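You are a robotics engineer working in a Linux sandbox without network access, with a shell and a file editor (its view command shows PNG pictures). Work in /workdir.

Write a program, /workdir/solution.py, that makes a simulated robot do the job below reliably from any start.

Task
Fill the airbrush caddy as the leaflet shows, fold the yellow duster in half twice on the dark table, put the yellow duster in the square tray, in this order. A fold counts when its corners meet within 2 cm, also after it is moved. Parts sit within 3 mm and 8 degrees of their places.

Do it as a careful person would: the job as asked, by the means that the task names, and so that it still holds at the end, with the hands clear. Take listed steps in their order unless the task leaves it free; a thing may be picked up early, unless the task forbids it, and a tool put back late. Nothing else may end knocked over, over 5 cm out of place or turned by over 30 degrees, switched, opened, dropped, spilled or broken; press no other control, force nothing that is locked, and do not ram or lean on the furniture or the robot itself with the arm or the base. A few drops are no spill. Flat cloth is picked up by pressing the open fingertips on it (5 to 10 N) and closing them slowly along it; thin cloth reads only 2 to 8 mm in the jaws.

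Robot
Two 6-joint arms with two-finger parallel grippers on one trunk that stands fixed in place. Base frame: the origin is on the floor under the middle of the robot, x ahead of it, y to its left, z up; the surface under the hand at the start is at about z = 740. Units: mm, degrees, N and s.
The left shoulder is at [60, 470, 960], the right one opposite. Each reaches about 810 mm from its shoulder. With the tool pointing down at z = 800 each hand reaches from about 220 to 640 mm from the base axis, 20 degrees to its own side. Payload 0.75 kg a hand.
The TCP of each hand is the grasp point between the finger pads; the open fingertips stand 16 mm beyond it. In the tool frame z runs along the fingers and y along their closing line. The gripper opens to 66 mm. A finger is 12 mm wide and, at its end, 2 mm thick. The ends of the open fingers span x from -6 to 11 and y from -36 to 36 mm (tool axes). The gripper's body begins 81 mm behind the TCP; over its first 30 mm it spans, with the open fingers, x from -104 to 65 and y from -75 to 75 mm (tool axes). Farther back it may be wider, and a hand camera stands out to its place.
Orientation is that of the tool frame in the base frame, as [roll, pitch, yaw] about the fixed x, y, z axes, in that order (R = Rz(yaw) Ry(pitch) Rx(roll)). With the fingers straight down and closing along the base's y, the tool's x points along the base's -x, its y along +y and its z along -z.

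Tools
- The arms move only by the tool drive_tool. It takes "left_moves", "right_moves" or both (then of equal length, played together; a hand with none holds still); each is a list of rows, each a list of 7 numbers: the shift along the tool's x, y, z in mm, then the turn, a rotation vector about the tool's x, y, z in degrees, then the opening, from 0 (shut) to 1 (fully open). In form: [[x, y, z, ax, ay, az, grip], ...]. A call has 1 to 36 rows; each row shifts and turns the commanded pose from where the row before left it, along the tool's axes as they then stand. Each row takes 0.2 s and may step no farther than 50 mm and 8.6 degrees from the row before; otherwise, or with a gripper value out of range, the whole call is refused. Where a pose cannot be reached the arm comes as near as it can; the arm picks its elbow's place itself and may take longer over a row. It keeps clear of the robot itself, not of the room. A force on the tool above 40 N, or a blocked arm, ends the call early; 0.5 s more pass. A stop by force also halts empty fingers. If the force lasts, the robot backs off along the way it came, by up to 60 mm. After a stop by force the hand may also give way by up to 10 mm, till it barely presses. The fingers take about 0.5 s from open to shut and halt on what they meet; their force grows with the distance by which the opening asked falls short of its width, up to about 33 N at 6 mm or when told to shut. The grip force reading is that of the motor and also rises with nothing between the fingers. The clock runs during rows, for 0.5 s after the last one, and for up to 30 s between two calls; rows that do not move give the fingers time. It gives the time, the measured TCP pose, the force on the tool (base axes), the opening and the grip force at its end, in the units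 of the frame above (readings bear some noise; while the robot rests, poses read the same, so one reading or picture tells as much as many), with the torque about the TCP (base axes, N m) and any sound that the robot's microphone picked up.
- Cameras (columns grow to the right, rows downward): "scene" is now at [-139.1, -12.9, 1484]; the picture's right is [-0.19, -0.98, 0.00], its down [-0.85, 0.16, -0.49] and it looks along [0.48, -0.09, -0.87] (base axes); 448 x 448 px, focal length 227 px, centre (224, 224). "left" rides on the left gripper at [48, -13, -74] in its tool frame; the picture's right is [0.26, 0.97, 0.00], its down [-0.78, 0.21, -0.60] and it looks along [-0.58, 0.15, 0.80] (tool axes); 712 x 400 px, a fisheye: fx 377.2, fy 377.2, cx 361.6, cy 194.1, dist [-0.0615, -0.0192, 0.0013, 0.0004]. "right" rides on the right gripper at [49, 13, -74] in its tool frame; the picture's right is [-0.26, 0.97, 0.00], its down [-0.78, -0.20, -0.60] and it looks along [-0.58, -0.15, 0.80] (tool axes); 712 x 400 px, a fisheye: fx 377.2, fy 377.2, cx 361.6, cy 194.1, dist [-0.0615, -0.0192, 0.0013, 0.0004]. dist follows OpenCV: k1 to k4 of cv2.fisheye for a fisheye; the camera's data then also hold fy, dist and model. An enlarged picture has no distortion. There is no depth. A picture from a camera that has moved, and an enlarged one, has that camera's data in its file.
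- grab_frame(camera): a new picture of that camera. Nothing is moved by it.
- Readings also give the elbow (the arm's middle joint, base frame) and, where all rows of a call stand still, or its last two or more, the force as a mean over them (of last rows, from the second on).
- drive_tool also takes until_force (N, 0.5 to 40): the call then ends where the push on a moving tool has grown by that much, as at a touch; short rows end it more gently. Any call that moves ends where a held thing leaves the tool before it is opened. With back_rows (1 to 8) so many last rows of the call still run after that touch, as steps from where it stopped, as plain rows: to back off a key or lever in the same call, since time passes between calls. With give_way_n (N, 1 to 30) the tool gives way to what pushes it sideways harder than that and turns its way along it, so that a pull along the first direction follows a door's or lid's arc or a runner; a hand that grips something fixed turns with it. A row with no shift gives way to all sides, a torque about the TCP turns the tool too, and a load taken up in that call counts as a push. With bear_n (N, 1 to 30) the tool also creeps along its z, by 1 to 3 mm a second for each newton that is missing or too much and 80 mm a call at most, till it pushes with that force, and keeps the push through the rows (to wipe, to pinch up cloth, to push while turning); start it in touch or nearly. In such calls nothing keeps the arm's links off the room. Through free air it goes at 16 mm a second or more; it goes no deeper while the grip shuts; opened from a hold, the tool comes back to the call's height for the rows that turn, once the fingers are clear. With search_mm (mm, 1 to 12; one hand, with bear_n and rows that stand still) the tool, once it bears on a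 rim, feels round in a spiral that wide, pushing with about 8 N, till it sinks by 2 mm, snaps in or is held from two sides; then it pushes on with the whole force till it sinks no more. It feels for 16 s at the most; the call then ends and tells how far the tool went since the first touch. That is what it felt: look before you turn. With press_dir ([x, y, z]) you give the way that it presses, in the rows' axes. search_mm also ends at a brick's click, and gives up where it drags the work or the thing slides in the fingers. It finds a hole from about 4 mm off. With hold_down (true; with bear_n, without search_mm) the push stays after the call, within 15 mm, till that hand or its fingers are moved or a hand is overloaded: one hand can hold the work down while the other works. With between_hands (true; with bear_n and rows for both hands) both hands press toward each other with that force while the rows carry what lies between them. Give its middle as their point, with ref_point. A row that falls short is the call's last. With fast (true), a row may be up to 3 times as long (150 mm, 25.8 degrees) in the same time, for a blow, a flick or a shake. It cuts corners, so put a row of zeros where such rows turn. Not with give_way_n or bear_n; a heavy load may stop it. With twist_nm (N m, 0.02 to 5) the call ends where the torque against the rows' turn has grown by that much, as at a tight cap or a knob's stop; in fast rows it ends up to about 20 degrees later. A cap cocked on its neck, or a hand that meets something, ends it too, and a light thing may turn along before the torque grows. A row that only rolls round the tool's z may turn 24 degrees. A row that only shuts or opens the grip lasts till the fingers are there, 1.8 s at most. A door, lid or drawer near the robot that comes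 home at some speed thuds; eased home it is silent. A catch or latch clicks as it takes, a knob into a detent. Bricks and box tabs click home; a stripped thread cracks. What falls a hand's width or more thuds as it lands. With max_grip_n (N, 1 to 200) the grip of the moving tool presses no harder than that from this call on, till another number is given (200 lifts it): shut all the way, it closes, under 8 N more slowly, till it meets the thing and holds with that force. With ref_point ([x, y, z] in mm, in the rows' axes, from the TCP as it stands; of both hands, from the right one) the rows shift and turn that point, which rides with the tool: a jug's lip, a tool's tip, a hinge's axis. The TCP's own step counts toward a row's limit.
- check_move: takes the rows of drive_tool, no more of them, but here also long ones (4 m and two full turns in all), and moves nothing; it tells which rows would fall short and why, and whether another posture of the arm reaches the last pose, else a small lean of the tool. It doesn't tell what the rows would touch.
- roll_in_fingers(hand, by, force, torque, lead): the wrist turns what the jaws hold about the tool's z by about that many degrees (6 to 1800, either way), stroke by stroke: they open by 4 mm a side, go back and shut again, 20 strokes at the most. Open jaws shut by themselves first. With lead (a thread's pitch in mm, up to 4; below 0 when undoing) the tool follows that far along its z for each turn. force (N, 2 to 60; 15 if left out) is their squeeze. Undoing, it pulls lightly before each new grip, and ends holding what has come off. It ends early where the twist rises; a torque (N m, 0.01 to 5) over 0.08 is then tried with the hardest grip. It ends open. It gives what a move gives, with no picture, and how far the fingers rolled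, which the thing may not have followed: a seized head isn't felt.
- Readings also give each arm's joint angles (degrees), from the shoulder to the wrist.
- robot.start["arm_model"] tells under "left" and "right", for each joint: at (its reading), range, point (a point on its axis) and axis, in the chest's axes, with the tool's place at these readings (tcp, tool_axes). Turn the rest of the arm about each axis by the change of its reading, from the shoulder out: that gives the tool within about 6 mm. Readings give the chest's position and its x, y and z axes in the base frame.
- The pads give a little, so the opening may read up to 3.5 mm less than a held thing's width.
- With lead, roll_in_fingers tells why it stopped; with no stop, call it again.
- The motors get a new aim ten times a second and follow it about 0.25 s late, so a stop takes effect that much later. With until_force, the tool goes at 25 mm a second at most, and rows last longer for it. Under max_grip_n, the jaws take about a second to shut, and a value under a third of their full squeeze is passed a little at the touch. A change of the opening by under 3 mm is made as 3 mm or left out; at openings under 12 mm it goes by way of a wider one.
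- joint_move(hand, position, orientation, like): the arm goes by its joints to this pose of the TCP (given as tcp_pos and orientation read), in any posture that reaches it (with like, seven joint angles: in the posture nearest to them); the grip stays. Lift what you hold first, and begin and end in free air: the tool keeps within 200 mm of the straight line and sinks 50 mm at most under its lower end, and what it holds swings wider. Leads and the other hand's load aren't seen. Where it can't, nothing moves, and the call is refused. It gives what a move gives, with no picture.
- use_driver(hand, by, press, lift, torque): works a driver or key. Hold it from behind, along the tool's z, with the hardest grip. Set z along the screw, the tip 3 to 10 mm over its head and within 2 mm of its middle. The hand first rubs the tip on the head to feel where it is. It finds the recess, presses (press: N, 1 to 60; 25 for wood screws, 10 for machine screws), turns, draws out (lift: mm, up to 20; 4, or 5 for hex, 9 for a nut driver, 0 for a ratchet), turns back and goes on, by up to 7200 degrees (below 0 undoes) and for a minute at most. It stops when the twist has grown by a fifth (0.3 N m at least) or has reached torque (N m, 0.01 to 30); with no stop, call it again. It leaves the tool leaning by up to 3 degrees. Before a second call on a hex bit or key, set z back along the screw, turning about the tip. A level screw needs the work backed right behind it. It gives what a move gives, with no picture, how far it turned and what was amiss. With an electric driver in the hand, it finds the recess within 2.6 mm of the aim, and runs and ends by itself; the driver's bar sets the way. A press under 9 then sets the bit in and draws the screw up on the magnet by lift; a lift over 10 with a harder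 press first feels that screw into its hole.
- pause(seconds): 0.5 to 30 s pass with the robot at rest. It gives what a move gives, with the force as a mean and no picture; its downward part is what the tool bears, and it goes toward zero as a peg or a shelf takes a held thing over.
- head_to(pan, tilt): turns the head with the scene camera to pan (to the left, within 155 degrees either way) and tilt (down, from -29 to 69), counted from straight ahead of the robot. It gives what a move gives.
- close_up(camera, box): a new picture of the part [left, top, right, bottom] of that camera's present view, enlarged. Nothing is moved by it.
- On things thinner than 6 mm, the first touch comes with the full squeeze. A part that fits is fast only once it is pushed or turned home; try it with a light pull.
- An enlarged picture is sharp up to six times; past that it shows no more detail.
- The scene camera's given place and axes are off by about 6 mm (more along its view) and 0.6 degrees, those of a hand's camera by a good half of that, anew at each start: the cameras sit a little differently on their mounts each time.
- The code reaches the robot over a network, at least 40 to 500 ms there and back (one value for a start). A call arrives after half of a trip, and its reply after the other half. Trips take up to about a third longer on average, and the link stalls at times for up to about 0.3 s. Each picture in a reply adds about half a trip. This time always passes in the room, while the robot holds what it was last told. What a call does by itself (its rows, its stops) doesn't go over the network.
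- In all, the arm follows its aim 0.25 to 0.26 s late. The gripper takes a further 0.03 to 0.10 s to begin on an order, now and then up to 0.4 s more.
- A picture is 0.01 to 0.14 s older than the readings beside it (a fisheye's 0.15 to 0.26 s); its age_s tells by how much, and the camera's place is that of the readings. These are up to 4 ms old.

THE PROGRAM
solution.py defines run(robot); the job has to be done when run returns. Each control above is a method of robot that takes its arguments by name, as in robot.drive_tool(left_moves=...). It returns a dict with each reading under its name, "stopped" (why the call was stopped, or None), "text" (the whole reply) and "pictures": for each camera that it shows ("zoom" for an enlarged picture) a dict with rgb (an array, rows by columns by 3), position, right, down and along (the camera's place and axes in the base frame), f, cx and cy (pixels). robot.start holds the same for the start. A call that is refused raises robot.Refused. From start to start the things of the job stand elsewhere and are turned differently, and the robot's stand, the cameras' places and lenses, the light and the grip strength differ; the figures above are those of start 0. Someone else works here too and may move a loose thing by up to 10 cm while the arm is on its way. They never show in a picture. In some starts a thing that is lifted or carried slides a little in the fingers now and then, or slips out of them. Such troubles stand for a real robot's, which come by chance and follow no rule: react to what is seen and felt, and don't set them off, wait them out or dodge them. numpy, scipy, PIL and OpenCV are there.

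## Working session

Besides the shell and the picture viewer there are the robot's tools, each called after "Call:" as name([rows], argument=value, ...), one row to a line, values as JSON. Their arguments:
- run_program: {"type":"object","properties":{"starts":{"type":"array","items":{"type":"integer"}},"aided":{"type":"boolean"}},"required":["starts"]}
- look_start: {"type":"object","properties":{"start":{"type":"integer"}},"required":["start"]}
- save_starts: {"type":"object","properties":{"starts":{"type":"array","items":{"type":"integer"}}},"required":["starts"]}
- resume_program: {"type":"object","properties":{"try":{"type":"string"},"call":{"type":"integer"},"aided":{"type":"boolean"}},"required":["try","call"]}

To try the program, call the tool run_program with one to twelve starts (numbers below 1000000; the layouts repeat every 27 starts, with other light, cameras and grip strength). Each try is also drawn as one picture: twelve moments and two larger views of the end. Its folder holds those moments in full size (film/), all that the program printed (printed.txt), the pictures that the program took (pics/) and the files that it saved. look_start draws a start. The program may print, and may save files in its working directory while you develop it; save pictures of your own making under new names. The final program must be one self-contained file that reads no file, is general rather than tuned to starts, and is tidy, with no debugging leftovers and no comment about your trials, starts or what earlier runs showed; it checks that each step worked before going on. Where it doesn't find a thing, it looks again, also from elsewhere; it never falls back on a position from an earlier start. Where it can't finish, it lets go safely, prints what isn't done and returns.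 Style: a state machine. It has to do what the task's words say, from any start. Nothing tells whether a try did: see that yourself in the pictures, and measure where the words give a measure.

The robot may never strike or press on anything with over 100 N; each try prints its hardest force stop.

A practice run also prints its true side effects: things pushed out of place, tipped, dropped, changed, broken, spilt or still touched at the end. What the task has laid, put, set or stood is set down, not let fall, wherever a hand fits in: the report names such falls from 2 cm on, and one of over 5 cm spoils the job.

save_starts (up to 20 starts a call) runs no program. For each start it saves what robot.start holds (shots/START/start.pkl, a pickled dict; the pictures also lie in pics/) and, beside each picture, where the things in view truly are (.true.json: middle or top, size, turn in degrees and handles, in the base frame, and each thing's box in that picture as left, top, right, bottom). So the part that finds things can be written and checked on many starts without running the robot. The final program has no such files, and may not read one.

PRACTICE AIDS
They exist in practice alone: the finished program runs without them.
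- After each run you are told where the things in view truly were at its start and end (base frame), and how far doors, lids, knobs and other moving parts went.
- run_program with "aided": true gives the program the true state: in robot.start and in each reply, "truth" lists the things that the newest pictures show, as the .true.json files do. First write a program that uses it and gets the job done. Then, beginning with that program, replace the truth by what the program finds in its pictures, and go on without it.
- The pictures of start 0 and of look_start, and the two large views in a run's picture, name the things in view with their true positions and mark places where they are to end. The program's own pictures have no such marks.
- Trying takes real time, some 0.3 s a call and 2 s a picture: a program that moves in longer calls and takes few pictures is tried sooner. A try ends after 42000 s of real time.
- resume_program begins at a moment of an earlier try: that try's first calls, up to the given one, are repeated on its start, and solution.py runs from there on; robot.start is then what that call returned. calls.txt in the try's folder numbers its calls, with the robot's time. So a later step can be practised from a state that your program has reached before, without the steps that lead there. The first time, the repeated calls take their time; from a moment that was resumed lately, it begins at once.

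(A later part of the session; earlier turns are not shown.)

```bash
cd /workdir; cat src/30_vision.py
```

```text
# ------------------------------------------------------------------ vision

def camera_pose(picture):
    axes = np.array([picture['right'], picture['down'], picture['along']]).T
    return pose(Rotation.from_matrix(axes).as_matrix(), picture['position'])


def tones(rgb):
    """Lightness and two colour differences, all on a log scale."""
    r, g, b = cv2.split(np.log(rgb.astype(np.float32) + 20))
    return cv2.merge([(r + g + b) / 3, r - g, g - b])


# Tones of the materials against those of the board: their means and their spreads.
TONES = {
    'board': ((-0.03, 0, 0), (0.13, 0.025, 0.03)),
    'table': ((-0.4, 0.07, 0.06), (0.12, 0.022, 0.025)),
    'duster': ((-0.12, 0.24, 0.9), (0.08, 0.03, 0.06)),
    'wood': ((-0.22, 0.3, 0.43), (0.13, 0.03, 0.045)),
    'red': ((-0.7, 0.88, 0.22), (0.3, 0.17, 0.17)),
    'orange': ((-0.6, 0.6, 0.78), (0.25, 0.08, 0.3)),
    'yellow': ((-0.42, 0.25, 1.12), (0.24, 0.06, 0.3)),
    'brass': ((-0.72, 0.25, 0.72), (0.26, 0.08, 0.2)),
    'green': ((-0.7, -0.42, 0.52), (0.28, 0.14, 0.17)),
    'blue': ((-0.6, -0.18, -0.37), (0.28, 0.13, 0.13)),
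    'purple': ((-0.55, 0.39, -0.42), (0.26, 0.08, 0.16)),
    'teal': ((-0.22, -0.03, 0.12), (0.2, 0.07, 0.12)),
    'white': ((0.05, 0.1, 0.12), (0.24, 0.04, 0.07)),
    'steel': ((-0.12, 0.12, 0.14), (0.18, 0.035, 0.05)),
    'black': ((-1.0, 0.12, 0.16), (0.22, 0.08, 0.17)),
    'bore': ((-1.5, 0.45, 0.6), (0.35, 0.15, 0.3)),
}
BACKDROPS = ('board', 'table', 'duster', 'wood')


def density(image, material):
    mean, deviation = np.float32(TONES[material])
    return (1 + (((image - mean) / deviation) ** 2).sum(-1) / 10) ** -6.5 / deviation.prod()


class Colours(dict):
    """For each material, how likely each pixel of a picture shows it."""

    def __init__(self, image):
        super().__init__()
        self.image, self.backdrop = image, sum(density(image, name) for name in BACKDROPS) + 8

    @property
    def yellowness(self):
        """1 on yellow cloth in any light, 0 on wood and on grey."""
        return np.clip((self.image[..., 2] - 0.35) / 0.4, 0, 1) * (abs(self.image[..., 1] - 0.22) < 0.17)

    def __missing__(self, material):
        if material in ('chrome', 'mirror'):
            self[material] = 30 / (self.backdrop + 22)
        elif material.endswith(' label'):
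            self[material] = np.maximum(self[material.split()[0]], self['white'])
        else:
            own = density(self.image, material)
            self[material] = own / (self.backdrop + own * (material not in BACKDROPS))
        return self[material]


def sample(image, uv):
    grid = (uv.reshape(-1, uv.shape[-2] if uv.ndim > 1 else 1, 2) - 0.5).astype(np.float32)
    values = cv2.remap(image, grid, None, cv2.INTER_LINEAR, borderMode=cv2.BORDER_REPLICATE)
    return values.reshape(uv.shape[:-1] + image.shape[2:])


class View:
    """An undistorted picture with the pose of its camera."""
    DIRECTIONS = 8
    EDGE_WEIGHTS = np.float32([1, 1.3, 1.3])

    def __init__(self, rgb, f, centre, T, hand=None):
        self.rgb, self.f, self.centre, self.T, self.hand = rgb, f, np.array(centre, float), T, hand
        self.size = np.array(rgb.shape[1::-1])
        self.sharp = tones(cv2.GaussianBlur(rgb.astype(np.float32), (0, 0), 0.8)) * self.EDGE_WEIGHTS
        self.balance = np.zeros(3, np.float32)

    @property
    def eye(self):
        return self.T[:3, 3]

    def project(self, points):
        local = carry(inverse(self.T), points)
        return local[..., :2] / np.maximum(local[..., 2:], 1) * self.f + self.centre

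    def ray(self, uv):
        flat = (np.asarray(uv) - self.centre) / self.f
        return np.concatenate([flat, np.ones(flat.shape[:-1] + (1,))], -1) @ self.T[:3, :3].T

    def on_plane(self, uv, height):
        ray = self.ray(uv)
        return self.eye + ray * (height - self.eye[2]) / np.minimum(ray[..., 2:], -1e-6)

    def scale(self, point):
        """Pixels per mm at a point."""
        return self.f / max((point - self.eye) @ self.T[:3, 2], 20)

    def covers(self, uv, margin=3):
        return ((uv > margin) & (uv < self.size - margin)).all(-1)

    def from_above(self, low, high, height, step):
        """The picture laid flat: rows run along x, columns along y."""
        x, y = np.meshgrid(np.arange(low[0], high[0], step), np.arange(low[1], high[1], step), indexing='ij')
        uv = self.project(np.dstack([x, y, np.full(x.shape, height)]))
        return sample(self.rgb, uv), self.covers(uv)

    def visible(self, points, things):
        """Which points are in the picture and not behind one of the things."""
        clear = self.covers(self.project(points))
        ray, far = unit(self.eye - points), norm(self.eye - points)
        for thing in list(things) + ([self.hand] if self.hand else []):
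            slack = 0.5 if thing is self.hand else -0.12
            nearest = ((thing.middle - points) * ray).sum(1)
            miss = norm(points + ray * nearest[:, None] - thing.middle)
            half = np.sqrt(np.maximum(thing.shape.reach ** 2 - miss ** 2, 0))
            first, last = np.maximum(nearest - half, 0.7), np.minimum(nearest + half, far - 8)
            check = np.flatnonzero(clear & (last > first) & (half > 0))
            if len(check):
                steps = first[check, None] + (last - first)[check, None] * np.linspace(0, 1, 40) ** 1.5
                way = points[check, None] + steps[..., None] * ray[check, None]
                clear[check] = thing.distance(way).min(1) > slack
        return clear

    def outline(self, thing, others=(), step=None):
        """Visible edge points of a thing and their tangents, in its own frame."""
        step = step or max(1.5, 4 / self.scale(thing.middle))
        points, tangents = thing.shape.edges(carry(inverse(thing.T), self.eye), step)
        seen = self.visible(carry(thing.T, points), [thing, *others])
        return points[seen], tangents[seen]

    def coloured(self, thing, others=(), step=3.5):
        """Where a thing's visible surface falls in the picture, and its materials there."""
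        points, materials = thing.shape.surface(step, carry(inverse(thing.T), self.eye))
        # An upright mirror shows what it stands on, which tells nothing.
        telling = (materials != 'mirror') | (thing.T[2, 2] < 0.5)
        points, materials = carry(thing.T, points[telling]), materials[telling]
        seen = self.visible(points, [thing, *others])
        return self.project(points[seen]), materials[seen]

    def colour_match(self, thing, others=()):
        """The share of a thing's surface that has the right colour, and how far its surroundings have that too."""
        uv, materials = self.coloured(thing, others, 2)
        edge, normals = self.trace(thing.T, *self.outline(thing, others))
        if not len(uv) or not len(edge):
            return 0.0, 1.0
        halo = np.concatenate([edge + normals * side * 3 * self.scale(thing.middle) for side in (1, -1)])
        body = self.project(carry(thing.T, thing.shape.surface(2)[0]))
        halo = halo[cKDTree(body).query(halo)[0] > 2.2 * self.scale(thing.middle)]
        inside, around = (Colours(sample(self.sharp, points) / self.EDGE_WEIGHTS - self.balance)
                          for points in (uv, np.vstack([halo, uv[:1]])))
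        shares = {material: materials == material for material in set(materials)}
        return (sum(inside[material][own].sum() for material, own in shares.items()) / len(uv),
                sum(around[material].mean() * own.mean() for material, own in shares.items()))

    def edge_match(self, thing, others=()):
        """How well the picture's edges lie on a thing's outline and run along it."""
        uv, normals = self.trace(thing.T, *self.outline(thing, others))
        if not len(uv):
            return 0.0
        step = max(1, self.scale(thing.middle) / 3)
        across, along = (norm(sample(self.sharp, uv + way) - sample(self.sharp, uv - way)) / 2
                         for way in (normals * step, normals[:, ::-1] * (step, -step)))
        slope = np.maximum(across - 1.3 * along - 0.003, 0)
        return float(np.mean(slope / (slope + 0.012)))

    def trace(self, T, points, tangents):
        """Where edge points fall in the picture, and their normals there."""
        uv = self.project(carry(T, points))
        along = unit(self.project(carry(T, points + 0.05 * tangents)) - uv)
        return uv, along[:, ::-1] * (1, -1)

    def nearest_edges(self, uv, normals, reach):
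        """Offset and strength of the best edge across each point."""
        offsets = np.arange(-reach - 1, reach + 1.1, 0.5)
        across = uv[:, None] + offsets[None, :, None] * normals[:, None]
        sideways = normals[:, None, ::-1] * (1.5, -1.5)
        profile = sum(sample(self.sharp, across + k * sideways) for k in (-1, 0, 1)) / 3
        slope, offsets = norm(profile[:, 2:] - profile[:, :-2]), offsets[1:-1]
        middle = slope[:, 1:-1]
        peak = (middle >= slope[:, :-2]) & (middle >= slope[:, 2:])
        merit = peak * np.sqrt(middle) * np.exp(-0.5 * (offsets[1:-1] / reach) ** 2)
        best, rows = merit.argmax(1) + 1, np.arange(len(uv))
        before, at, after = (slope[rows, best + k] for k in (-1, 0, 1))
        between = np.clip((before - after) / np.minimum(before - 2 * at + after, -1e-9), -1, 1)
        return offsets[best] + 0.25 * between, at * (merit.max(1) > 0)


class Patch:
    """A window of a view at about one pixel per mm, for sliding templates over it."""

    def __init__(self, view, uv, half, scale):
        self.view, self.shrink = view, max(1.0, scale / 1.5)
        cells = int(half / self.shrink) + 2
        self.corner = np.asarray(uv, float) - cells * self.shrink
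        grid = np.dstack(np.meshgrid(*[np.arange(2 * cells + 1)] * 2)) * self.shrink + self.corner
        rgb = view.rgb if self.shrink < 1.3 else cv2.GaussianBlur(view.rgb, (0, 0), 0.4 * self.shrink)
        rgb = cv2.morphologyEx(sample(rgb, grid), cv2.MORPH_OPEN, np.ones((3, 3), np.uint8), anchor=(1, 1))
        smooth = tones(cv2.GaussianBlur(rgb.astype(np.float32), (0, 0), 0.7))
        self.colours, self.width = Colours(smooth - view.balance), len(grid)
        gx, gy = (cv2.Sobel(smooth * View.EDGE_WEIGHTS, cv2.CV_32F, *order) / 8 for order in ((1, 0), (0, 1)))
        turns = np.arange(View.DIRECTIONS) * np.pi / View.DIRECTIONS
        slopes = np.array([norm(gx * np.float32(np.cos(a)) + gy * np.float32(np.sin(a))) for a in turns])
        slopes = np.maximum(slopes - 1.3 * np.roll(slopes, View.DIRECTIONS // 2, 0) - 0.003, 0)
        self.edges = slopes / (slopes + 0.012) * view.covers(grid, 0)

    def slide(self, maps, uv, reach):
        """Mean of each map at its point, for every shift within reach."""
        cells = int(reach / self.shrink)
        total = np.zeros((2 * cells + 1,) * 2, np.float32)
        last = self.width - 2 * cells - 1
        for image, (u, v) in zip(maps, np.rint((uv - self.corner) / self.shrink).astype(int) - cells):
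            if 0 <= u <= last and 0 <= v <= last:
                total += image[v:v + 2 * cells + 1, u:u + 2 * cells + 1]
        return total / max(len(uv), 1)

    def edge_score(self, uv, normals, reach):
        bins = np.rint(np.arctan2(normals[:, 1], normals[:, 0]) / np.pi * View.DIRECTIONS).astype(int)
        return self.slide([self.edges[b % View.DIRECTIONS] for b in bins], uv, reach)

    def colour_score(self, uv, materials, reach):
        return self.slide([self.colours[m] for m in materials], uv, reach)

    def shifts(self, score):
        """The shift in the picture that each cell of a score stands for."""
        return (np.dstack(np.indices(score.shape)[::-1]) - len(score) // 2) * self.shrink


def peaks(score, apart, count):
    """Rows and columns of the highest local maxima."""
    cells = np.argwhere(score >= cv2.dilate(score, np.ones((2 * apart + 1,) * 2, np.uint8)))
    return [tuple(cell) for cell in cells[np.argsort(-score[tuple(cells.T)])[:count]]]


def picture_jacobian(view, T, points):
    """How the pixels of a thing's points move with a twist of its pose: N x 2 x 6."""
    world = carry(T, points)
    local = carry(inverse(view.T), world)
    axes = view.T[:3, :3].T
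    rows = (axes[None, :2] - local[:, :2, None] / local[:, 2:, None] * axes[2]) * (view.f / local[:, 2, None, None])
    return np.concatenate([rows, np.cross((world - T[:3, 3])[:, None], rows) * RAD], -1)


def follow_shift(view, T, points, shift, doubt):
    """The likeliest pose that moves these points by a shift in the picture."""
    goal = view.project(carry(T, points)).mean(0) + shift
    for _ in range(2):
        J = picture_jacobian(view, T, points).mean(0)
        miss = goal - view.project(carry(T, points)).mean(0)
        T = twisted(T, doubt @ J.T @ np.linalg.solve(J @ doubt @ J.T + 0.01 * np.eye(2), miss))
    return T


class Fit:
    """A fitted pose, what the pictures told about it, and the share of its edges that were found."""

    def __init__(self, T, information, found, count):
        self.T, self.information, self.found, self.count = T, information, found, count


def fit(thing, views, doubt, others=(), start=None, reaches=(5, 3.5, 2.5, 2, 1.5)):
    """Move a thing onto the edges in the views. Its own pose, with covariance `doubt`, is the prior."""
    T = thing.T if start is None else start
    prior = np.linalg.inv(doubt + 1e-6 * np.eye(6))
    outlines = []
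    for step, reach in enumerate(reaches):
        if step in (0, len(reaches) - 2):
            outlines = [(view, *view.outline(thing.at(T), others)) for view in views]
            outlines = [entry for entry in outlines if len(entry[1])]
        if not outlines:
            return Fit(T, np.zeros((6, 6)), 0.0, 0)
        rows = []
        for view, points, tangents in outlines:
            uv, normals = view.trace(T, points, tangents)
            rows.append(((normals[:, :, None] * picture_jacobian(view, T, points)).sum(1),
                         *view.nearest_edges(uv, normals, reach)))
        J, offsets, strength = joined(rows)
        trust = strength ** 2 / (strength ** 2 + 0.03 ** 2)
        astray, change = twist_between(T, thing.T), np.zeros(6)
        for _ in range(4):
            weights = trust / (1 + ((offsets - J @ change) / (0.3 * reach)) ** 2) / (0.5 * reach) ** 2
            information, pull = J.T @ (J * weights[:, None]), J.T @ (weights * offsets)
            change = np.linalg.solve(information + prior, pull + prior @ astray)
        T = twisted(T, change)
    found = np.mean((abs(offsets - J @ change) < 1) * np.clip(strength / 0.03, 0, 1))
    return Fit(T, information, float(found), len(offsets))


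def surprise(A, B, doubt):
    """Squared distance of two poses in standard deviations."""
    twist = twist_between(A, B)
    return twist @ np.linalg.solve(doubt + 1e-6 * np.eye(6), twist)


def align(thing, view, doubt, reach, others, trials):
    """Slide a thing's outline over the picture by up to `reach` mm from each trial pose, and fit the best matches."""
    scale, worth = view.scale(thing.middle), 0.012
    points, tangents = view.outline(thing, others)
    traces = [view.trace(T, points, tangents) for T in trials]
    every = np.concatenate([uv for uv, _ in traces])
    low, high = every.min(0), every.max(0)
    patch = Patch(view, (low + high) / 2, (high - low).max() / 2 + reach * scale + 4, scale)
    J = picture_jacobian(view, thing.T, points).mean(0)
    firmness, matches = np.linalg.inv(J @ doubt @ J.T + np.eye(2)), []
    for T, (uv, normals) in zip(trials, traces):
        score = cv2.GaussianBlur(patch.edge_score(uv, normals, reach * scale), (0, 0), 0.7)
        shifts = patch.shifts(score)
        score -= worth / 3 * ((shifts @ firmness) * shifts).sum(-1)
        matches += [(score[cell], T, shifts[cell]) for cell in peaks(score, 2, 2)]
    starts = [thing.T] + [follow_shift(view, T, points, shift, doubt)
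                          for _, T, shift in sorted(matches, key=lambda match: -match[0])[:3]]
    reaches = [pixels for pixels in (20, 14, 10) if pixels < 1.6 * scale] + [7, 5, 3.5, 2.5, 2, 1.5]
    fits = [fit(thing, [view], doubt, others, start, reaches) for start in starts]
    return max(fits, key=lambda found: found.found - worth / 2 * surprise(thing.T, found.T, doubt))


def search(thing, view, doubt, others=()):
    """Align a thing, trying as many distances and rolls as its covariance calls for."""
    sight = unit(thing.middle - view.eye)
    points = carry(thing.T, view.outline(thing, others)[0])
    if len(points) < 12:
        return Fit(thing.T, np.zeros((6, 6)), 0.0, 0)
    centre = points.mean(0)
    size = norm(np.cross(points - centre, sight)).mean()
    M = lever(centre - thing.T[:3, 3])
    local = M @ doubt @ M.T
    steps = []
    for direction, grain in ((np.r_[sight, 0, 0, 0], norm(centre - view.eye) / size), (np.r_[0, 0, 0, sight], 1 / size / RAD)):
        grain *= max(0.8, 2.5 / view.scale(centre))
        count = min(int(2.5 * np.sqrt(direction @ local @ direction) / grain + 0.5), 7)
        steps.append([direction * grain * k for k in range(-count, count + 1)])
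    pivot = pose(position=centre)
    trials = [twisted(pivot, a + b) @ inverse(pivot) @ thing.T for a in steps[0] for b in steps[1]]
    across = np.eye(3) - np.outer(sight, sight)
    reach = 2 + 3 * np.sqrt(np.linalg.eigvalsh(across @ local[:3, :3] @ across)[-1])
    return align(thing, view, doubt, reach, others, trials)
```

```bash
cd /workdir; cat src/35_scene.py; cat dev/drv/c11.py dev/drv/v.py dev/drv/util.py; cat dev/build.py
```

```text
# --------------------------------------------------------------- the scene

class Head:
    """The scene camera, with the correction that makes the table level in its pictures."""
    DOUBT = spread(7, 0.7)

    def __init__(self, link):
        self.link, self.correction, self.tones = link, np.eye(4), np.float32([5.25, -0.04, 0])
        self.f = link.robot.start['pictures']['scene']['f']
        self.eye = np.array(link.robot.start['pictures']['scene']['position'])

    def survey(self, target, columns=3, rows=2, f=1200):
        """Turn to a point and join enlarged pictures into one view."""
        way = target - self.eye
        self.link.call('head_to', pan=float(bearing(way)), tilt=float(np.clip(90 - angle(way, -Z), 0, 68)))
        tile = int(round(448 * self.f / f))
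        left, top = 224 - columns * tile // 2, 224 - rows * tile // 2
        boxes = [[left + i * tile, top + j * tile, left + (i + 1) * tile, top + (j + 1) * tile]
                 for j in range(rows) for i in range(columns)]
        view = self.stitch([self.link.call('close_up', camera='scene', box=box)['pictures']['zoom'] for box in boxes], columns)
        self.T = view.T
        return view

    def glance(self, points):
        """One enlarged picture that holds the points, without turning the head."""
        uv = View(np.zeros((1, 1, 3), np.uint8), self.f, (224, 224), self.T).project(points)
        half = max(np.ptp(uv, axis=0).max() / 2 + 2, 38)
        centre = np.clip((uv.min(0) + uv.max(0)) / 2, half, 448 - half)
        box = np.r_[centre - half, centre + half].astype(int).tolist()
        view = self.stitch([self.link.call('close_up', camera='scene', box=box)['pictures']['zoom']], 1)
        balance(view, self.tones)
        return view

    def stitch(self, tiles, columns):
        """Join tiles, each brought to the exposure of its neighbours."""
        def gain(a, b):
            return np.median((a.mean(0) + 2) / (b.mean(0) + 2))
        images = [tile['rgb'].astype(np.float32) for tile in tiles]
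        for k, image in enumerate(images):
            gains = [gain(images[k - columns][-2:], image[:2])] if k >= columns else []
            if k % columns:
                gains.append(gain(images[k - 1][:, -2:].swapaxes(0, 1), image[:, :2].swapaxes(0, 1)))
            image *= np.mean(gains or 1)
        rgb = np.vstack([np.hstack(images[k:k + columns]) for k in range(0, len(images), columns)])
        first = tiles[0]
        return View(rgb.clip(0, 255).astype(np.uint8), first['f'], (first['cx'], first['cy']),
                    camera_pose(first) @ self.correction)

    def confirms(self, view, world):
        """Whether the caddy is still where it was."""
        caddy = world.caddy
        found = search(caddy, view, spread([2, 2, 0.3], [0.05, 0.05, 1]), world.others())
        return found.found > 0.5 and norm(twist_between(caddy.T, found.T) * (1, 1, 0, 0, 0, 2)) < 2

    def level(self, view, caddy):
        """Fit the caddy and its board, and correct the camera so that they lie flat. Gives the caddy's pose."""
        both = Compound([(CADDY, np.eye(4)), (BOARD, BOARD_FROM_CADDY)], (-91, 0, 0), 230)
        for shape, reaches in ((CADDY, (7, 5, 3.5, 2.5)), (both, (5, 3.5, 2.5, 2, 1.5)), (both, (2, 1.5))):
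            H = lever(caddy[:3, 3] - view.eye)
            doubt = H @ self.DOUBT @ H.T + spread([60, 60, 0.1], [0.01, 0.01, 10])
            found = fit(Thing('caddy', shape, caddy), [view], doubt, reaches=reaches)
            if found.found < 0.4:
                raise Trouble('the caddy is not seen')
            error = self.DOUBT @ H.T @ np.linalg.solve(doubt, twist_between(caddy, found.T))
            level = twisted(view.T, -error)
            seen = level @ inverse(view.T) @ found.T
            caddy = pose(turn(Z * bearing(seen[:3, 0])), (*seen[:2, 3], BOARD_Z))
            self.correction, view.T = self.correction @ inverse(view.T) @ level, level
        return caddy


def find_caddy(view):
    """The rough pose of the caddy, by the pattern of its holes and rings seen from above."""
    low, step, half = np.array([200, -600]), 2.0, 66
    flat = tones(view.from_above(low, (900, 800), BOARD_Z + Caddy.TOP, step)[0]) * View.EDGE_WEIGHTS
    cells = np.dstack(np.meshgrid(*[np.arange(-half, half + 1) * step] * 2, [0], indexing='ij'))
    best = (-1, None)
    for heading in range(-45, 46, 3):
        local = cells @ turn(Z * heading)
        on_top = CADDY.rack.distance(local + Z) < 0
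        pattern = np.zeros(local.shape, np.float32)
        for _, ring, place, radius in KIT.values():
            out = norm(local[..., :2] - place) - radius
            pattern[out < Caddy.RING_WIDTH] = np.subtract(TONES[ring][0], TONES['wood'][0]) * View.EDGE_WEIGHTS
            pattern[out < 0] = (-0.6, 0, 0)
        pattern[on_top] -= pattern[on_top].mean(0)
        mask = on_top.astype(np.float32)
        mean, square = (cv2.filter2D(image, -1, mask / mask.sum()) for image in (flat, flat * flat))
        match = sum(cv2.filter2D(flat[..., k], -1, pattern[..., k] * mask) for k in range(3))
        match /= np.sqrt(((square - mean * mean).sum(-1) + 0.01) * mask.sum() * (pattern[on_top] ** 2).sum())
        cell = np.unravel_index(match.argmax(), match.shape)
        if match[cell] > best[0]:
            best = (match[cell], pose(turn(Z * heading), (*(low + np.array(cell) * step), BOARD_Z)))
    note('caddy match', best[0])  # dev
    if best[0] < 0.4:
        raise Trouble('the caddy is not seen')
    return best[1]


def board_tones(view, world):
    """The board's tones in a view: the reference for that camera's colours."""
    grid = np.stack(np.meshgrid(np.linspace(-160, 10, 18), np.linspace(-140, 140, 28), 0), -1).reshape(-1, 3)
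    points = carry(world.board.T, grid)
    points = points[view.visible(points, world.others())]
    if len(points) < 40:
        return None
    return np.median(sample(view.sharp, view.project(points)), 0) / View.EDGE_WEIGHTS


def balance(view, reference):
    """Set a view's reference tones; its exposure is the one that best explains the backdrops."""
    pixels = view.sharp[::12, ::12].reshape(-1, 3) / View.EDGE_WEIGHTS - reference
    exposures = np.arange(-0.6, 0.61, 0.05, dtype=np.float32)[:, None] * np.float32(X)
    fitness = [np.log(Colours(pixels - exposure).backdrop).mean() - exposure[0] ** 2 for exposure in exposures]
    view.balance = reference + exposures[np.argmax(fitness)]


def attitudes(shape):
    """Rotations in which a part may be found, each with a cost for being unusual."""
    if shape is AIRBRUSH:
        return [(turn(Z * heading) @ turn(X * roll), 0.02) for heading in range(0, 360, 6) for roll in (0, 180)]
    return [(np.eye(3), 0)] + [(turn(Z * heading) @ turn(Y * tilt), cost)
                               for tilt, step, cost in ((24, 45, 0.08), (90, 15, 0.08)) for heading in range(0, 360, step)]


def lowered(world, thing, eye):
    """A thing moved along the line of sight to where it rests on something."""
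    way = (thing.middle - eye) / (eye[2] - thing.middle[2])
    points = carry(thing.T, thing.shape.surface(4)[0])
    drops = points[:, 2].min() - TABLE_Z - np.arange(0, 40, 0.5)
    gaps = np.min([floor.distance(points + drops[:, None, None] * way).min(1) for floor in world.floors], 0)
    first = np.argmax(gaps > -1.5)
    return thing.at(shifted(thing.T, way * drops[first + np.argmax(np.minimum(gaps[first:first + 4], -0.1))]))


def wobble(world, thing):
    """How many mm a thing is from standing steadily on what lies under it."""
    points = carry(thing.T, thing.shape.surface(3)[0])
    gaps = np.min([floor.distance(points) for floor in world.floors], 0)
    weight = carry(thing.T, thing.shape.middle + Y * 16 * (thing.shape is AIRBRUSH))
    for gap in range(1, 12):
        feet = points[gaps < gap, :2].astype(np.float32)
        if len(feet) > 2 and cv2.pointPolygonTest(cv2.convexHull(feet), tuple(weight[:2]), False) >= 0:
            break
    return gap


def merit_of(view, thing, others=()):
    """How well a thing at a pose explains a view: about 1 where it is right."""
    inside, around = view.colour_match(thing, others)
    thing.why = (view.edge_match(thing, others), inside, around)  # dev
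    return view.edge_match(thing, others) + 0.7 * (min(inside, 0.75) - around)


FAINT_COLOURS = ('black', 'brass', 'steel')


class Finder:
    """Finds loose parts anywhere in a view by their colours and outlines."""

    def __init__(self, view, world):
        self.view, self.world = view, world
        self.shrink = max(1.6 * view.scale(view.on_plane(view.size / 2, BOARD_Z)), 1)
        small = cv2.resize(view.rgb, None, fx=1 / self.shrink, fy=1 / self.shrink, interpolation=cv2.INTER_AREA)
        self.colours = Colours(tones(small) - view.balance)
        uv = (np.dstack(np.indices(small.shape[:2])[::-1]) + 0.5) * self.shrink
        ground = view.on_plane(uv, BOARD_Z + 20)
        self.open = ((world.reachable(ground) | world.reachable(view.on_plane(uv, TABLE_Z)))
                     * np.where(world.caddy.distance(ground - 10 * Z) < 0, 0.4, 1))
        self.sure = []

    def spots(self, material, count):
        """Places in the picture with a patch of a colour."""
        likeness = self.colours[material]
        score = (cv2.GaussianBlur(likeness, (0, 0), 3) - cv2.GaussianBlur(likeness, (0, 0), 12)) * self.open
        spots = (np.array([cell[::-1] for cell in peaks(score, 8, 40) if score[cell] > 0.04]).reshape(-1, 2) + 0.5) * self.shrink
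        return spots[self.view.visible(self.view.on_plane(spots, TABLE_Z - 5), self.sure)][:count] if len(spots) else []

    def matches(self, name, uv, key):
        """The best fits of a part whose key colour is near a pixel, each with its merit."""
        view, shape, reach = self.view, shape_of(name), 17
        centre = view.on_plane(uv, BOARD_Z + 10)
        scale = view.scale(centre)
        patch = Patch(view, uv, (1.6 * shape.reach + reach + 5) * scale, scale)
        points, materials = shape.surface(3)
        anchor, rough = points[materials == key].mean(0), []
        for rotation, cost in attitudes(shape):
            lying_cup = key == 'steel' and rotation[2, 2] < 0.5
            thing = Thing(name, shape, pose(rotation, centre - rotation @ (shape.middle if lying_cup else anchor)))
            score = (cv2.GaussianBlur(patch.edge_score(*view.trace(thing.T, *view.outline(thing)), reach * scale), (0, 0), 1)
                     + 0.4 * patch.colour_score(*view.coloured(thing), reach * scale))
            cell = peaks(score, 1, 1)[0]
            shift = view.on_plane(uv + patch.shifts(score)[cell], centre[2]) - centre
            rough.append((score[cell] - cost, thing.at(shifted(thing.T, shift)), cost))
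        rough.sort(key=lambda match: -match[0])
        fits = [self.refined(thing, cost) for merit, thing, cost in rough[:4] if merit > max(0.3, rough[0][0] - 0.15)]
        if shape is AIRBRUSH and fits:
            best = max(fits, key=lambda match: match[0])[1]
            rolled = [best.at(best.T @ pose(turn(X * roll))) for roll in range(0, 360, 15)]
            rolled = [thing for thing in rolled if -0.5 < thing.T[2, 1] < 0.75]
            rolled.sort(key=lambda thing: 0.02 * wobble(self.world, lowered(self.world, thing, view.eye)) - merit_of(view, thing))
            fits += [self.refined(thing, 0.02) for thing in rolled[:6]]
        return fits

    def refined(self, thing, cost):
        view = self.view
        doubt = spread([4, 4, 1], 7 if cost else 1.5)
        found = fit(lowered(self.world, thing, view.eye), [view], doubt, reaches=(7, 5, 3.5, 2.5, 2, 1.5))
        thing = lowered(self.world, thing.at(found.T), view.eye)
        sight = np.r_[unit(thing.middle - view.eye), 0, 0, 0] * (4 if cost else 1)
        thing.plain = not cost
        thing.doubt = (np.linalg.inv(np.linalg.inv(doubt) + found.information / 20) + spread([2, 2, 1], 0.7)
                       + np.outer(sight, sight))
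        cost += 0.025 * max(wobble(self.world, thing) - 2, 0) + 0.15 * (self.world.caddy.distance(thing.middle - 25 * Z) < 0)
        return merit_of(view, thing, self.sure) - cost - (not self.world.reachable(thing.middle)), thing

    def find(self, names):
        """Give each part the best match that no other part has taken."""
        taken, matches = [part for part in self.world.parts.values() if part.name not in names], []
        self.sure = list(taken)
        for name in sorted(names, key=lambda name: (key_colour(name) in FAINT_COLOURS, -shape_of(name).reach)):
            key = key_colour(name)
            own = [match for uv in self.spots(key, 10 if key in FAINT_COLOURS else 4) for match in self.matches(name, uv, key)]
            self.sure += [thing for merit, thing in sorted(own, key=lambda match: -match[0])[:1] if merit > 1.05 and key != 'steel']
            matches += own
        found = {}
        self.all = matches  # dev
        for merit, thing in sorted(matches, key=lambda match: -match[0]):
            core = carry(thing.T, thing.shape.surface(5)[0] * 0.7 + thing.shape.middle * 0.3)
            if merit > 0.6 and thing.name not in found and all(other.distance(core).min() > 0 for other in taken):
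                found[thing.name] = thing
                thing.merit = merit  # dev
                taken.append(thing)
        return found


class Flat:
    """A thin thing with a closed outline in its xy plane."""

    def __init__(self, outline):
        self.outline, self.middle, self.reach = outline, outline.mean(0), 0

    def edges(self, eye, step):
        return self.outline, unit(np.roll(self.outline, -2, 0) - np.roll(self.outline, 2, 0))


def yellow_outline(view, low, high, height):
    """The outline of the largest yellow patch in a rectangle at one height, and its area."""
    flat, covered = view.from_above(low, high, height, 1)
    image = tones(cv2.GaussianBlur(flat, (0, 0), 0.8)) - view.balance
    mask = cv2.morphologyEx(np.uint8(Colours(image).yellowness * covered > 0.5), cv2.MORPH_OPEN, np.ones((3, 3), np.uint8))
    # The sheen on a fold is paler than the rest.
    mask |= cv2.morphologyEx(mask, cv2.MORPH_CLOSE, np.ones((15, 15), np.uint8)) & (image[..., 2] > 0.22) & (image[..., 0] > -0.1)
    contours = cv2.findContours(mask, cv2.RETR_EXTERNAL, cv2.CHAIN_APPROX_NONE)[0]
    if not contours or max(map(cv2.contourArea, contours)) < 150:
        raise Trouble('the duster is not seen')
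    contour = max(contours, key=cv2.contourArea)
    return np.c_[contour[:, 0, ::-1] + low, np.full(len(contour), height)], cv2.contourArea(contour)


def cloth_rim(view, near, reach=50):
    """The duster's outline round a place."""
    return yellow_outline(view, near[:2] - reach, near[:2] + reach, near[2])[0]


def cloth_corner(view, near, outward, reach=50):
    """The duster's corner that points outward, sought round a place."""
    rim, outward = cloth_rim(view, near, reach), unit(outward)
    along = rim @ outward
    corner = rim[along > along.max() - 1].mean(0) + outward
    if abs(corner - near).max() > reach - 3 or not view.visible(corner + np.outer((2, 4), outward), []).all():
        raise Trouble("the duster's corner is not seen")
    return corner


class Cloth:
    """The duster's outline and corners as a view shows them, taken to lie at one height."""

    def __init__(self, view, height=TABLE_Z + 1):
        rim, self.area = yellow_outline(view, (150, -800), (850, 700), height)
        if self.area < 6000:
            raise Trouble('the duster is not seen')
        self.whole = view.covers(view.project(rim), 6).all()
        self.middle = rim.mean(0)
        self.outline = rim + unit(rim - self.middle) * 0.5
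        self.heading = (cv2.minAreaRect(np.float32(rim[:, :2]))[2] + 45) % 90 - 45
        self.size = np.ptp(rim @ turn(Z * self.heading), axis=0)[:2]
        # Near right, far right, far left, near left.
        self.corners = np.array([self.outline[np.argmax(self.outline @ towards(self.heading + diagonal))]
                                 for diagonal in (-135, -45, 45, 135)])

    @property
    def folds(self):
        """How many folds the outline's size tells of; None where it fits no number."""
        for folds, size in enumerate(((262, 262), (262, 132), (135, 135))):
            if abs(self.size - size).max() < 30 and self.area > 0.8 * self.size.prod():
                return folds
        return None

    def edge_near(self, point, outward):
        """Where a line through a point leaves the duster."""
        offsets = self.outline - point
        along = offsets @ outward
        return point + outward * along[norm(offsets - np.outer(along, outward)) < 5].max(initial=-99)

    def landmark(self):
        smooth = sum(np.roll(self.outline, k, 0) for k in range(-2, 3))[::4] / 5
        return Thing('duster', Flat(smooth - self.middle), pose(position=self.middle), spread([1.5, 1.5, 1], 0.3))


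def find_tray(view):
    """The tray, as a light square on dark ground."""
    low, step, half = np.array([150, -800]), 4.0, 42
    flat, covered = view.from_above(low, (850, 700), TABLE_Z + 12, step)
    image = tones(flat) - view.balance
    light = np.clip(image[..., 0] - 2 * abs(image[..., 2] - 0.12) + 0.25, 0, 0.4) / 0.4
    cells = np.dstack(np.meshgrid(*[np.arange(-half, half + 1) * step] * 2, [0], indexing='ij'))
    best = (-1, None)
    for heading in range(-45, 45, 5):
        out = abs(cells @ turn(Z * heading)).max(-1)
        inside, border = np.float32(out < 92), np.float32((out > 108) & (out < 120))
        score = (cv2.filter2D(np.float32(light * covered), -1, inside / inside.sum())
                 - cv2.filter2D(np.float32(np.where(covered, light, 0.7)), -1, border / border.sum()))
        cell = np.unravel_index(score.argmax(), score.shape)
        if score[cell] > best[0]:
            best = (score[cell], pose(turn(Z * heading), (*(low + np.array(cell) * step), TABLE_Z)))
    note('tray match', best[0], best[1][:3, 3])  # dev
    if best[0] < 0.5:
        raise Trouble('the tray is not seen')
    tray = Thing('tray', TRAY, best[1])
    found = search(tray, view, spread([4, 4, 0.3], [0.1, 0.1, 2]))
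    return tray.at(found.T) if found.found > 0.5 else tray

def mark(view, tag, points):
    im = view.rgb.copy()
    for k, (u, v) in enumerate(view.project(np.array(points))): cv2.circle(im, (int(np.clip(u, -99, 9999)), int(np.clip(v, -99, 9999))), 5, [(0, 255, 255), (255, 0, 255), (255, 0, 0), (255, 0, 0)][k], 2)
    dump(im, f'{_stage[0]} {tag}')
def probe(tag, arms=(), extra=None):
    job = _job[0]; tag = f'{_stage[0]} {tag}'
    if not arms: dump(job.head.glance(frame_at(at_height(np.mean([tips(a) for a in job.arms if not a.parked] or [job.world.duster.middle], 0), 60), 170)).rgb, tag)
    for arm in arms: dump(arm.look(frame_at(at_height(tips(arm), 5), 50)).rgb, tag)
    record(job, tag, extra)
def record(job, tag, extra=None):
    tell(_last[0], tag); d = truth_things(_last[0]).get('yellow duster')
    with open('et.pkl', 'ab') as f: pickle.dump(dict(tag=tag, c=d and np.array(d['own_corners']) + getattr(job, 'offset', 0), top=d and d.get('top_z'), tips=np.array([tips(a) for a in job.arms]), T=[a.T for a in job.arms], jaws=[a.opening for a in job.arms], P=dict(P), extra=extra), f)
def seen(job, view):
    d = job.world.duster; tag = {0: 'flat', 1: 'half', 2: 'quarter', None: 'rumpled'}[d.folds]
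    if norm(d.middle - job.world.tray.middle) < 80: tag = 'stowed'
    t = truth_things(_last[0]).get('yellow duster')
    if d.folds == 0 and t: job.offset = (d.corners.mean(0) - np.mean(t['own_corners'], 0)) * (1, 1, 0)
    pickle.dump(dict(rgb=view.rgb, f=view.f, centre=view.centre, T=view.T, balance=view.balance), open(f"{tag}_{_state['calls']}.pkl", 'wb'))
    note('cloth', tag, d.corners[:, :2].ravel(), d.size, d.area, d.whole, 'tray', job.world.tray.middle); record(job, tag); wall(tag)
    dump(job.head.glance(frame_at(d.middle, 150)).rgb, tag); _stage[0] = str((d.folds or 0) + 1)
def two(key, value, k=2):
    v = list(P[key]); v[k] = value; P[key] = tuple(v)
def on_duster(job):
    d = job.world and job.world.duster
    if not d: return []
    hull = cv2.convexHull(np.float32(d.outline[:, :2]))
    return [n for n, p in job.world.parts.items() if cv2.pointPolygonTest(hull, tuple(map(float, p.middle[:2])), True) > -38]
_t0 = time.time()
def _waiting(self):
    late = time.time() - _t0 > LIMIT * 60
    return [n for n in self.PARTS if n not in self.placed and self.failures[n] < 4 and (not late or n in on_duster(self) or any(a.held and a.held.name == n for a in self.arms))]
Job.waiting = property(_waiting)
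def run(robot):
    wall('start'); n = int(os.getcwd().split('start')[-1]) if 'start' in os.getcwd() else 0
    for k, v in variant(n).items(): two(k, v) if isinstance(P[k], tuple) and not isinstance(v, tuple) else P.update({k: v})
    note('P', str(variant(n))); job = _job[0] = Job(robot)
    quiet(lambda: job.run(job.survey)); wall('end')

LIMIT = 52
def variant(n):
    g = n // 27
    return dict(gap=[-3, -5][g % 2], opening=[32, 37][g // 2 % 2], inset=[17, 23][g // 4 % 2])

def dump(rgb, tag):
    _state['n'] += 1; os.makedirs('ov', exist_ok=True); name = f"{_state['calls']:03d}_{_state['n']:03d}"
    im = rgb[:, :, ::-1].copy(); cv2.putText(im, name + ' ' + tag, (5, 22), 0, .6, (0, 255, 0), 2); cv2.imwrite(f'ov/{name}_c_{tag.replace(" ", "_")}.jpg', im)
def tell(r, tag):
    d = truth_things(r).get('yellow duster')
    if d:
        c = np.array(d['own_corners'])
        note('TRUTH', tag, str(c.astype(int).tolist()), d.get('lies_open'), d.get('top_z'), 'pairs', norm(c[0] - c[3]), norm(c[1] - c[2]), 'all', norm(c[:, None] - c).max())
def handsnap(arm, tag, points=None):
    v = arm.look(frame_at(carry(arm.T, (0, 0, 16)), 55) if points is None else points); dump(v.rgb, tag); return v
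def cloth_look(job, tag):
    view = job.look_over(job.world.duster.middle - 100 * Y); tell(_last[0], tag)
    pickle.dump(dict(rgb=view.rgb, f=view.f, centre=view.centre, T=view.T, balance=view.balance), open(f'{tag}.pkl', 'wb'))
    job.world.duster = d = Cloth(view); note('cloth', d.corners[:, :2].ravel(), d.area, d.whole)
    dump(job.head.glance(frame_at(d.middle, 140)).rgb, tag); return view
_last = [None]; _job = [None]; _call2 = Link.call
def _keep(self, c, **k):
    _last[0] = r = _call2(self, c, **k); return r
Link.call = _keep
def snap(job, tag, half=160):
    dump(job.head.glance(frame_at((job.world.tray.middle if 'tray' in _state else job.world.duster.middle) + 40 * Z - 20 * X, half)).rgb, tag); tell(_last[0], tag)
def wall(tag): note('WALL', tag, time.strftime('%H:%M:%S'))
def clear_duster(robot):
    wall('start'); job = Job(robot); job.survey(); d = job.world.duster
    hull = cv2.convexHull(np.float32(d.outline[:, :2]))
    on = [n for n, p in job.world.parts.items() if cv2.pointPolygonTest(hull, tuple(map(float, p.middle[:2])), True) > -38]
    note('ON', str(on))
    Job.waiting = property(lambda self: [n for n in self.PARTS if n in on and n not in self.placed and self.failures[n] < 4])
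    job.run(job.fill); cloth_look(job, 'cleared')
    job.alone(job.arms[0]); calibrate_over_duster(job.world, job.arms[0], 2); job.alone(job.arms[1])
    return job

def quiet(f):
    import traceback
    try: f()
    except Exception as e: note('CRASH', traceback.format_exc()[-700:])
import glob,sys,re
src=''.join(open(f).read() for f in sorted(glob.glob('/workdir/src/*.py')))
if len(sys.argv)>1:
    src+=open('/workdir/dev/hooks.py').read()+''.join(open(f'/workdir/dev/drv/{a}.py').read() for a in sys.argv[1:])
else:
    src=''.join(l for l in src.splitlines(True) if not l.rstrip().endswith('# dev'))
compile(src,'solution.py','exec'); open('/workdir/solution.py','w').write(src); print(len(src.splitlines()),'lines')
```

```bash
cd /workdir; ls runs | awk -F_ '{print $1}' | uniq -c | tr '\n' ';'; echo; ls runs/016* -d; ls runs/016_start*/ | head -40; cat dev/old_cloth_drape.py | head -220
```

```text
      1 003;      1 004;      4 005;      3 006;      1 007;      3 008;      1 009;      2 010;      1 011;      1 012;      1 013;      1 014;      6 015;      9 016;     12 017;     12 018;     12 019;     12 020;     12 021;      1 022;     12 023;      2 024;      2 025;
runs/016_start120
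runs/016_start147
runs/016_start174
runs/016_start201
runs/016_start228
runs/016_start255
runs/016_start39
runs/016_start66
runs/016_start93
runs/016_start120/:
calls.pkl
calls.txt
cleared.pkl
film
film.png
flat.pkl
half.pkl
jobs
notes.txt
ov
pics
printed.txt
quarter.pkl
solution.py
stowed.pkl

runs/016_start147/:
calls.pkl
calls.txt
cleared.pkl
film
film.png
flat.pkl
half.pkl
jobs
notes.txt
ov
pics
printed.txt
quarter.pkl
solution.py
stowed.pkl

runs/016_start174/:
calls.pkl
calls.txt
cleared.pkl
film
film.png


# ------------------------------------------------------ handling the duster

TIP = np.array([3.5, 0, Fingers.TIP])       # the middle of the fingertips
P = dict(force=2, rows=10, stroke=12)  # dev


def tips_at(rotation, point):
    """Tool poses that have the fingertips at a point, for a rotation or a stack of them."""
    T = np.tile(np.eye(4), rotation.shape[:-2] + (1, 1))
    T[..., :3, :3], T[..., :3, 3] = rotation, point - rotation @ TIP
    return T


def tips(arm):
    return carry(arm.T, TIP)


class Pinch:
    """One or two hands that hold the duster. Their fingers close along `ahead`; `sides` tells for each
    whether its camera is to the left (1) or to the right (-1) of that. Points are rows, one for each hand."""
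    LEANS = np.arange(-44, 45, 4.0)

    def __init__(self, world, sides, ahead):
        self.world, self.arms, self.sides, self.ahead = world, list(sides), sides, ahead
        self.attitudes = None

    @property
    def across(self):
        return np.cross(Z, self.ahead)

    @property
    def points(self):
        return np.array([tips(arm) for arm in self.arms])

    def stance(self, points, tilt=0, free=True, opening=10):
        """Tool poses with the fingertips at the points: in reach, clear of each other and near to the last ones.
        They may lean sideways, and if they are free also differ from the wished tilt, which puts the wrist ahead."""
        attitudes = np.array(list(itertools.product(self.LEANS, self.LEANS if free else [tilt])))
        ranked = []
        for index, (arm, point) in enumerate(zip(self.arms, points)):
            upright = turn(Z * bearing(self.ahead))
            poses = tips_at(upright @ hinge(Y, attitudes[:, 1]) @ hinge(X, attitudes[:, 0]) @ pointing(-90 * self.sides[arm]), point)
            cost = (((attitudes - (0, tilt)) / 20) ** 2).sum(1) + posture_cost(arm, poses)
            if self.attitudes is not None:
                cost += (((attitudes - self.attitudes[index]) / 20) ** 2).sum(1)
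            order, cloud = np.argsort(cost)[:min(150, np.isfinite(cost).sum())], hand_cloud(arm, opening)
            if len(order):
                gap = self.world.clearance(shifted(poses[order], Z * 6), cloud, off_walls=5)
                cost[order] += np.maximum(8 - gap, 0) ** 2 / 8
                order = order[gap > 2.5]
            ranked.append([(cost[k], attitudes[k], poses[k], carry(poses[k], cloud)) for k in order])
        for choice in sorted(itertools.product(*ranked), key=lambda choice: sum(option[0] for option in choice))[:3000]:
            _, attitudes, poses, clouds = zip(*choice)
            if len(clouds) == 1 or cKDTree(clouds[0]).query(clouds[1], distance_upper_bound=22)[0].min() > 22:
                self.attitudes = attitudes
                return np.array(poses)
        raise Trouble('the hands do not reach the duster')

    def approach(self, points, opening, tilt=0, near=False):
        """Bring the open fingers over points of the table; with a tilt, the finger ahead is the lower one."""
        self.opening = opening
        self.pressed = self.stance(points * (1, 1, 0) + Z * (TABLE_Z + 2), tilt, False, opening)
        for arm, T in zip(self.arms, self.pressed):
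            T[2, 3] += 4.7 * abs(T[2, 0]) - 3
            over = shifted(T, Z * (9 + opening / 2 * abs(T[2, 1])))
            if near:
                arm.move(shifted(over, Z * 14), opening, 0.3)
            else:
                travel(self.world, arm, shifted(over, Z * 25), opening)
            arm.move(shifted(over, Z), pace=0.3)
            arm.settle(over, TIP, 1.0, 2)
            T[:3, :3] = arm.T[:3, :3]
            note('approach', arm.name, carry(T, TIP), tips(arm), np.array(self.attitudes), arm.q)  # dev

    def pressing(self, arm, poses):
        return arm.route(poses) + arm.spring(-Z * P['force'], poses[-1])

    def press(self):
        """Bring the fingertips straight down on the cloth."""
        self.down = {arm: shifted(arm.T, Z * (carry(T, TIP)[2] - tips(arm)[2])) for arm, T in zip(self.arms, self.pressed)}
        drive({arm: np.vstack([arm.route(straight(arm.T, T, count=3)), self.pressing(arm, T[None])]) for arm, T in self.down.items()},
              free=False, max_grip_n=200)
        note('press', *[np.r_[tips(arm), arm.read('wrist_force')] for arm in self.arms])  # dev

    def close(self, plough=0, mode='steps'):
        """Press the fingertips down and close them slowly. To plough, the finger ahead goes the whole way."""
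        self.press()
        widths = np.r_[np.linspace(self.opening, 0, int(self.opening / 3.3) + 1)[1:], 0, 0]
        if mode in ('fast', 'limited'):
            widths = np.zeros(1)
        slide = np.outer((np.maximum(widths, 4) - self.opening) / 2 * plough, self.ahead)
        routes = {arm: self.pressing(arm, shifted(np.tile(T, (len(widths), 1, 1)), slide)) if plough else [arm.q] * len(widths)
                  for arm, T in self.down.items()}
        if drive(routes, widths, False, True, tremble=0.3 * (mode == 'moving'), **({'max_grip_n': 7} if mode == 'limited' else {})):
            self.press()
            drive({arm: [arm.q] for arm in self.arms}, 0, False, True)
        if mode == 'limited':
            drive({arm: [arm.q] for arm in self.arms}, 0, False, True, max_grip_n=200)
        note('closed', *[np.r_[tips(arm), arm.read('wrist_force'), arm.opening, arm.read('grasp_force')] for arm in self.arms])  # dev

    def undo(self, extra=4):
        """Spread the cloth again: the fingertips open while they press."""
        self.press()
        widths = np.linspace(12, self.opening + extra, 5)
        drive({arm: [arm.q] * len(widths) for arm in self.arms}, widths, False, True)
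        self.through([shifted(np.array([arm.T for arm in self.arms]), Z * 22)], 0.3)

    def lift(self, height, pace=0.15):
        self.through([shifted(np.array([arm.T for arm in self.arms]), Z * height)], pace, 0)
        if min(arm.opening for arm in self.arms) < 0.6:
            raise Trouble('the pinch is empty')

    def through(self, stances, pace=0.4, opening=None):
        """Take the hands through stances, without a halt between them."""
        tip = pose(position=TIP)
        ways = np.array([[arm.T for arm in self.arms], *stances]).swapaxes(0, 1) @ tip
        twists = np.array([list(map(twist_between, way, way[1:])) for way in ways])
        marks = np.r_[0, np.cumsum(np.maximum(norm(twists[..., :3]) / 45, norm(twists[..., 3:]) / 8).max(0) + 0.01)]
        shares = np.interp(eased(int(2 + 1.5 * marks[-1] / pace)) * marks[-1], marks, np.arange(len(marks)))
        legs = np.minimum(shares.astype(int), len(stances) - 1)
        drive({arm: arm.route(np.array([twisted(way[leg], twist[leg] * (share - leg)) for leg, share in zip(legs, shares)]) @ inverse(tip))
               for arm, way, twist in zip(self.arms, ways, twists)}, opening, False)
        note('through', np.array(self.attitudes).ravel(), *[np.r_[tips(arm) - way[-1, :3, 3], arm.opening] for arm, way in zip(self.arms, ways)])  # dev

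    def way_to(self, start, end, turned=0, tilt=0):
        """Stances from one set of points to another, whose line and the fingers turn by an angle on the way."""
        count = int(max(norm(end - start).max() / 45, abs(turned) / 12)) + 1
        stances, spokes = [], start - start.mean(0)
        rest = end - start.mean(0) - spokes @ turn(Z * turned).T
        for share in np.arange(1, count + 1) / count:
            self.ahead = turn(Z * turned / count) @ self.ahead
            stances.append(self.stance(start.mean(0) + spokes @ turn(Z * turned * share).T + rest * share, tilt))
        return stances

    def go(self, *waypoints, turned=0, tilt=0, pace=0.4):
        """Take the fingertips through sets of points; on the last leg they turn by an angle."""
        stops = [self.points, *waypoints]
        self.through([stance for start, end in zip(stops, waypoints)
                      for stance in self.way_to(start, end, turned * (end is waypoints[-1]), tilt)], pace)

    def let_go(self, stroke):
        drive({arm: [arm.q] * 2 for arm in self.arms}, np.array([12, 22]), False)
        now = np.array([arm.T for arm in self.arms])
        self.through([shifted(now, self.ahead * stroke + Z * up) for up in (16, 60)], 0.3)
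```

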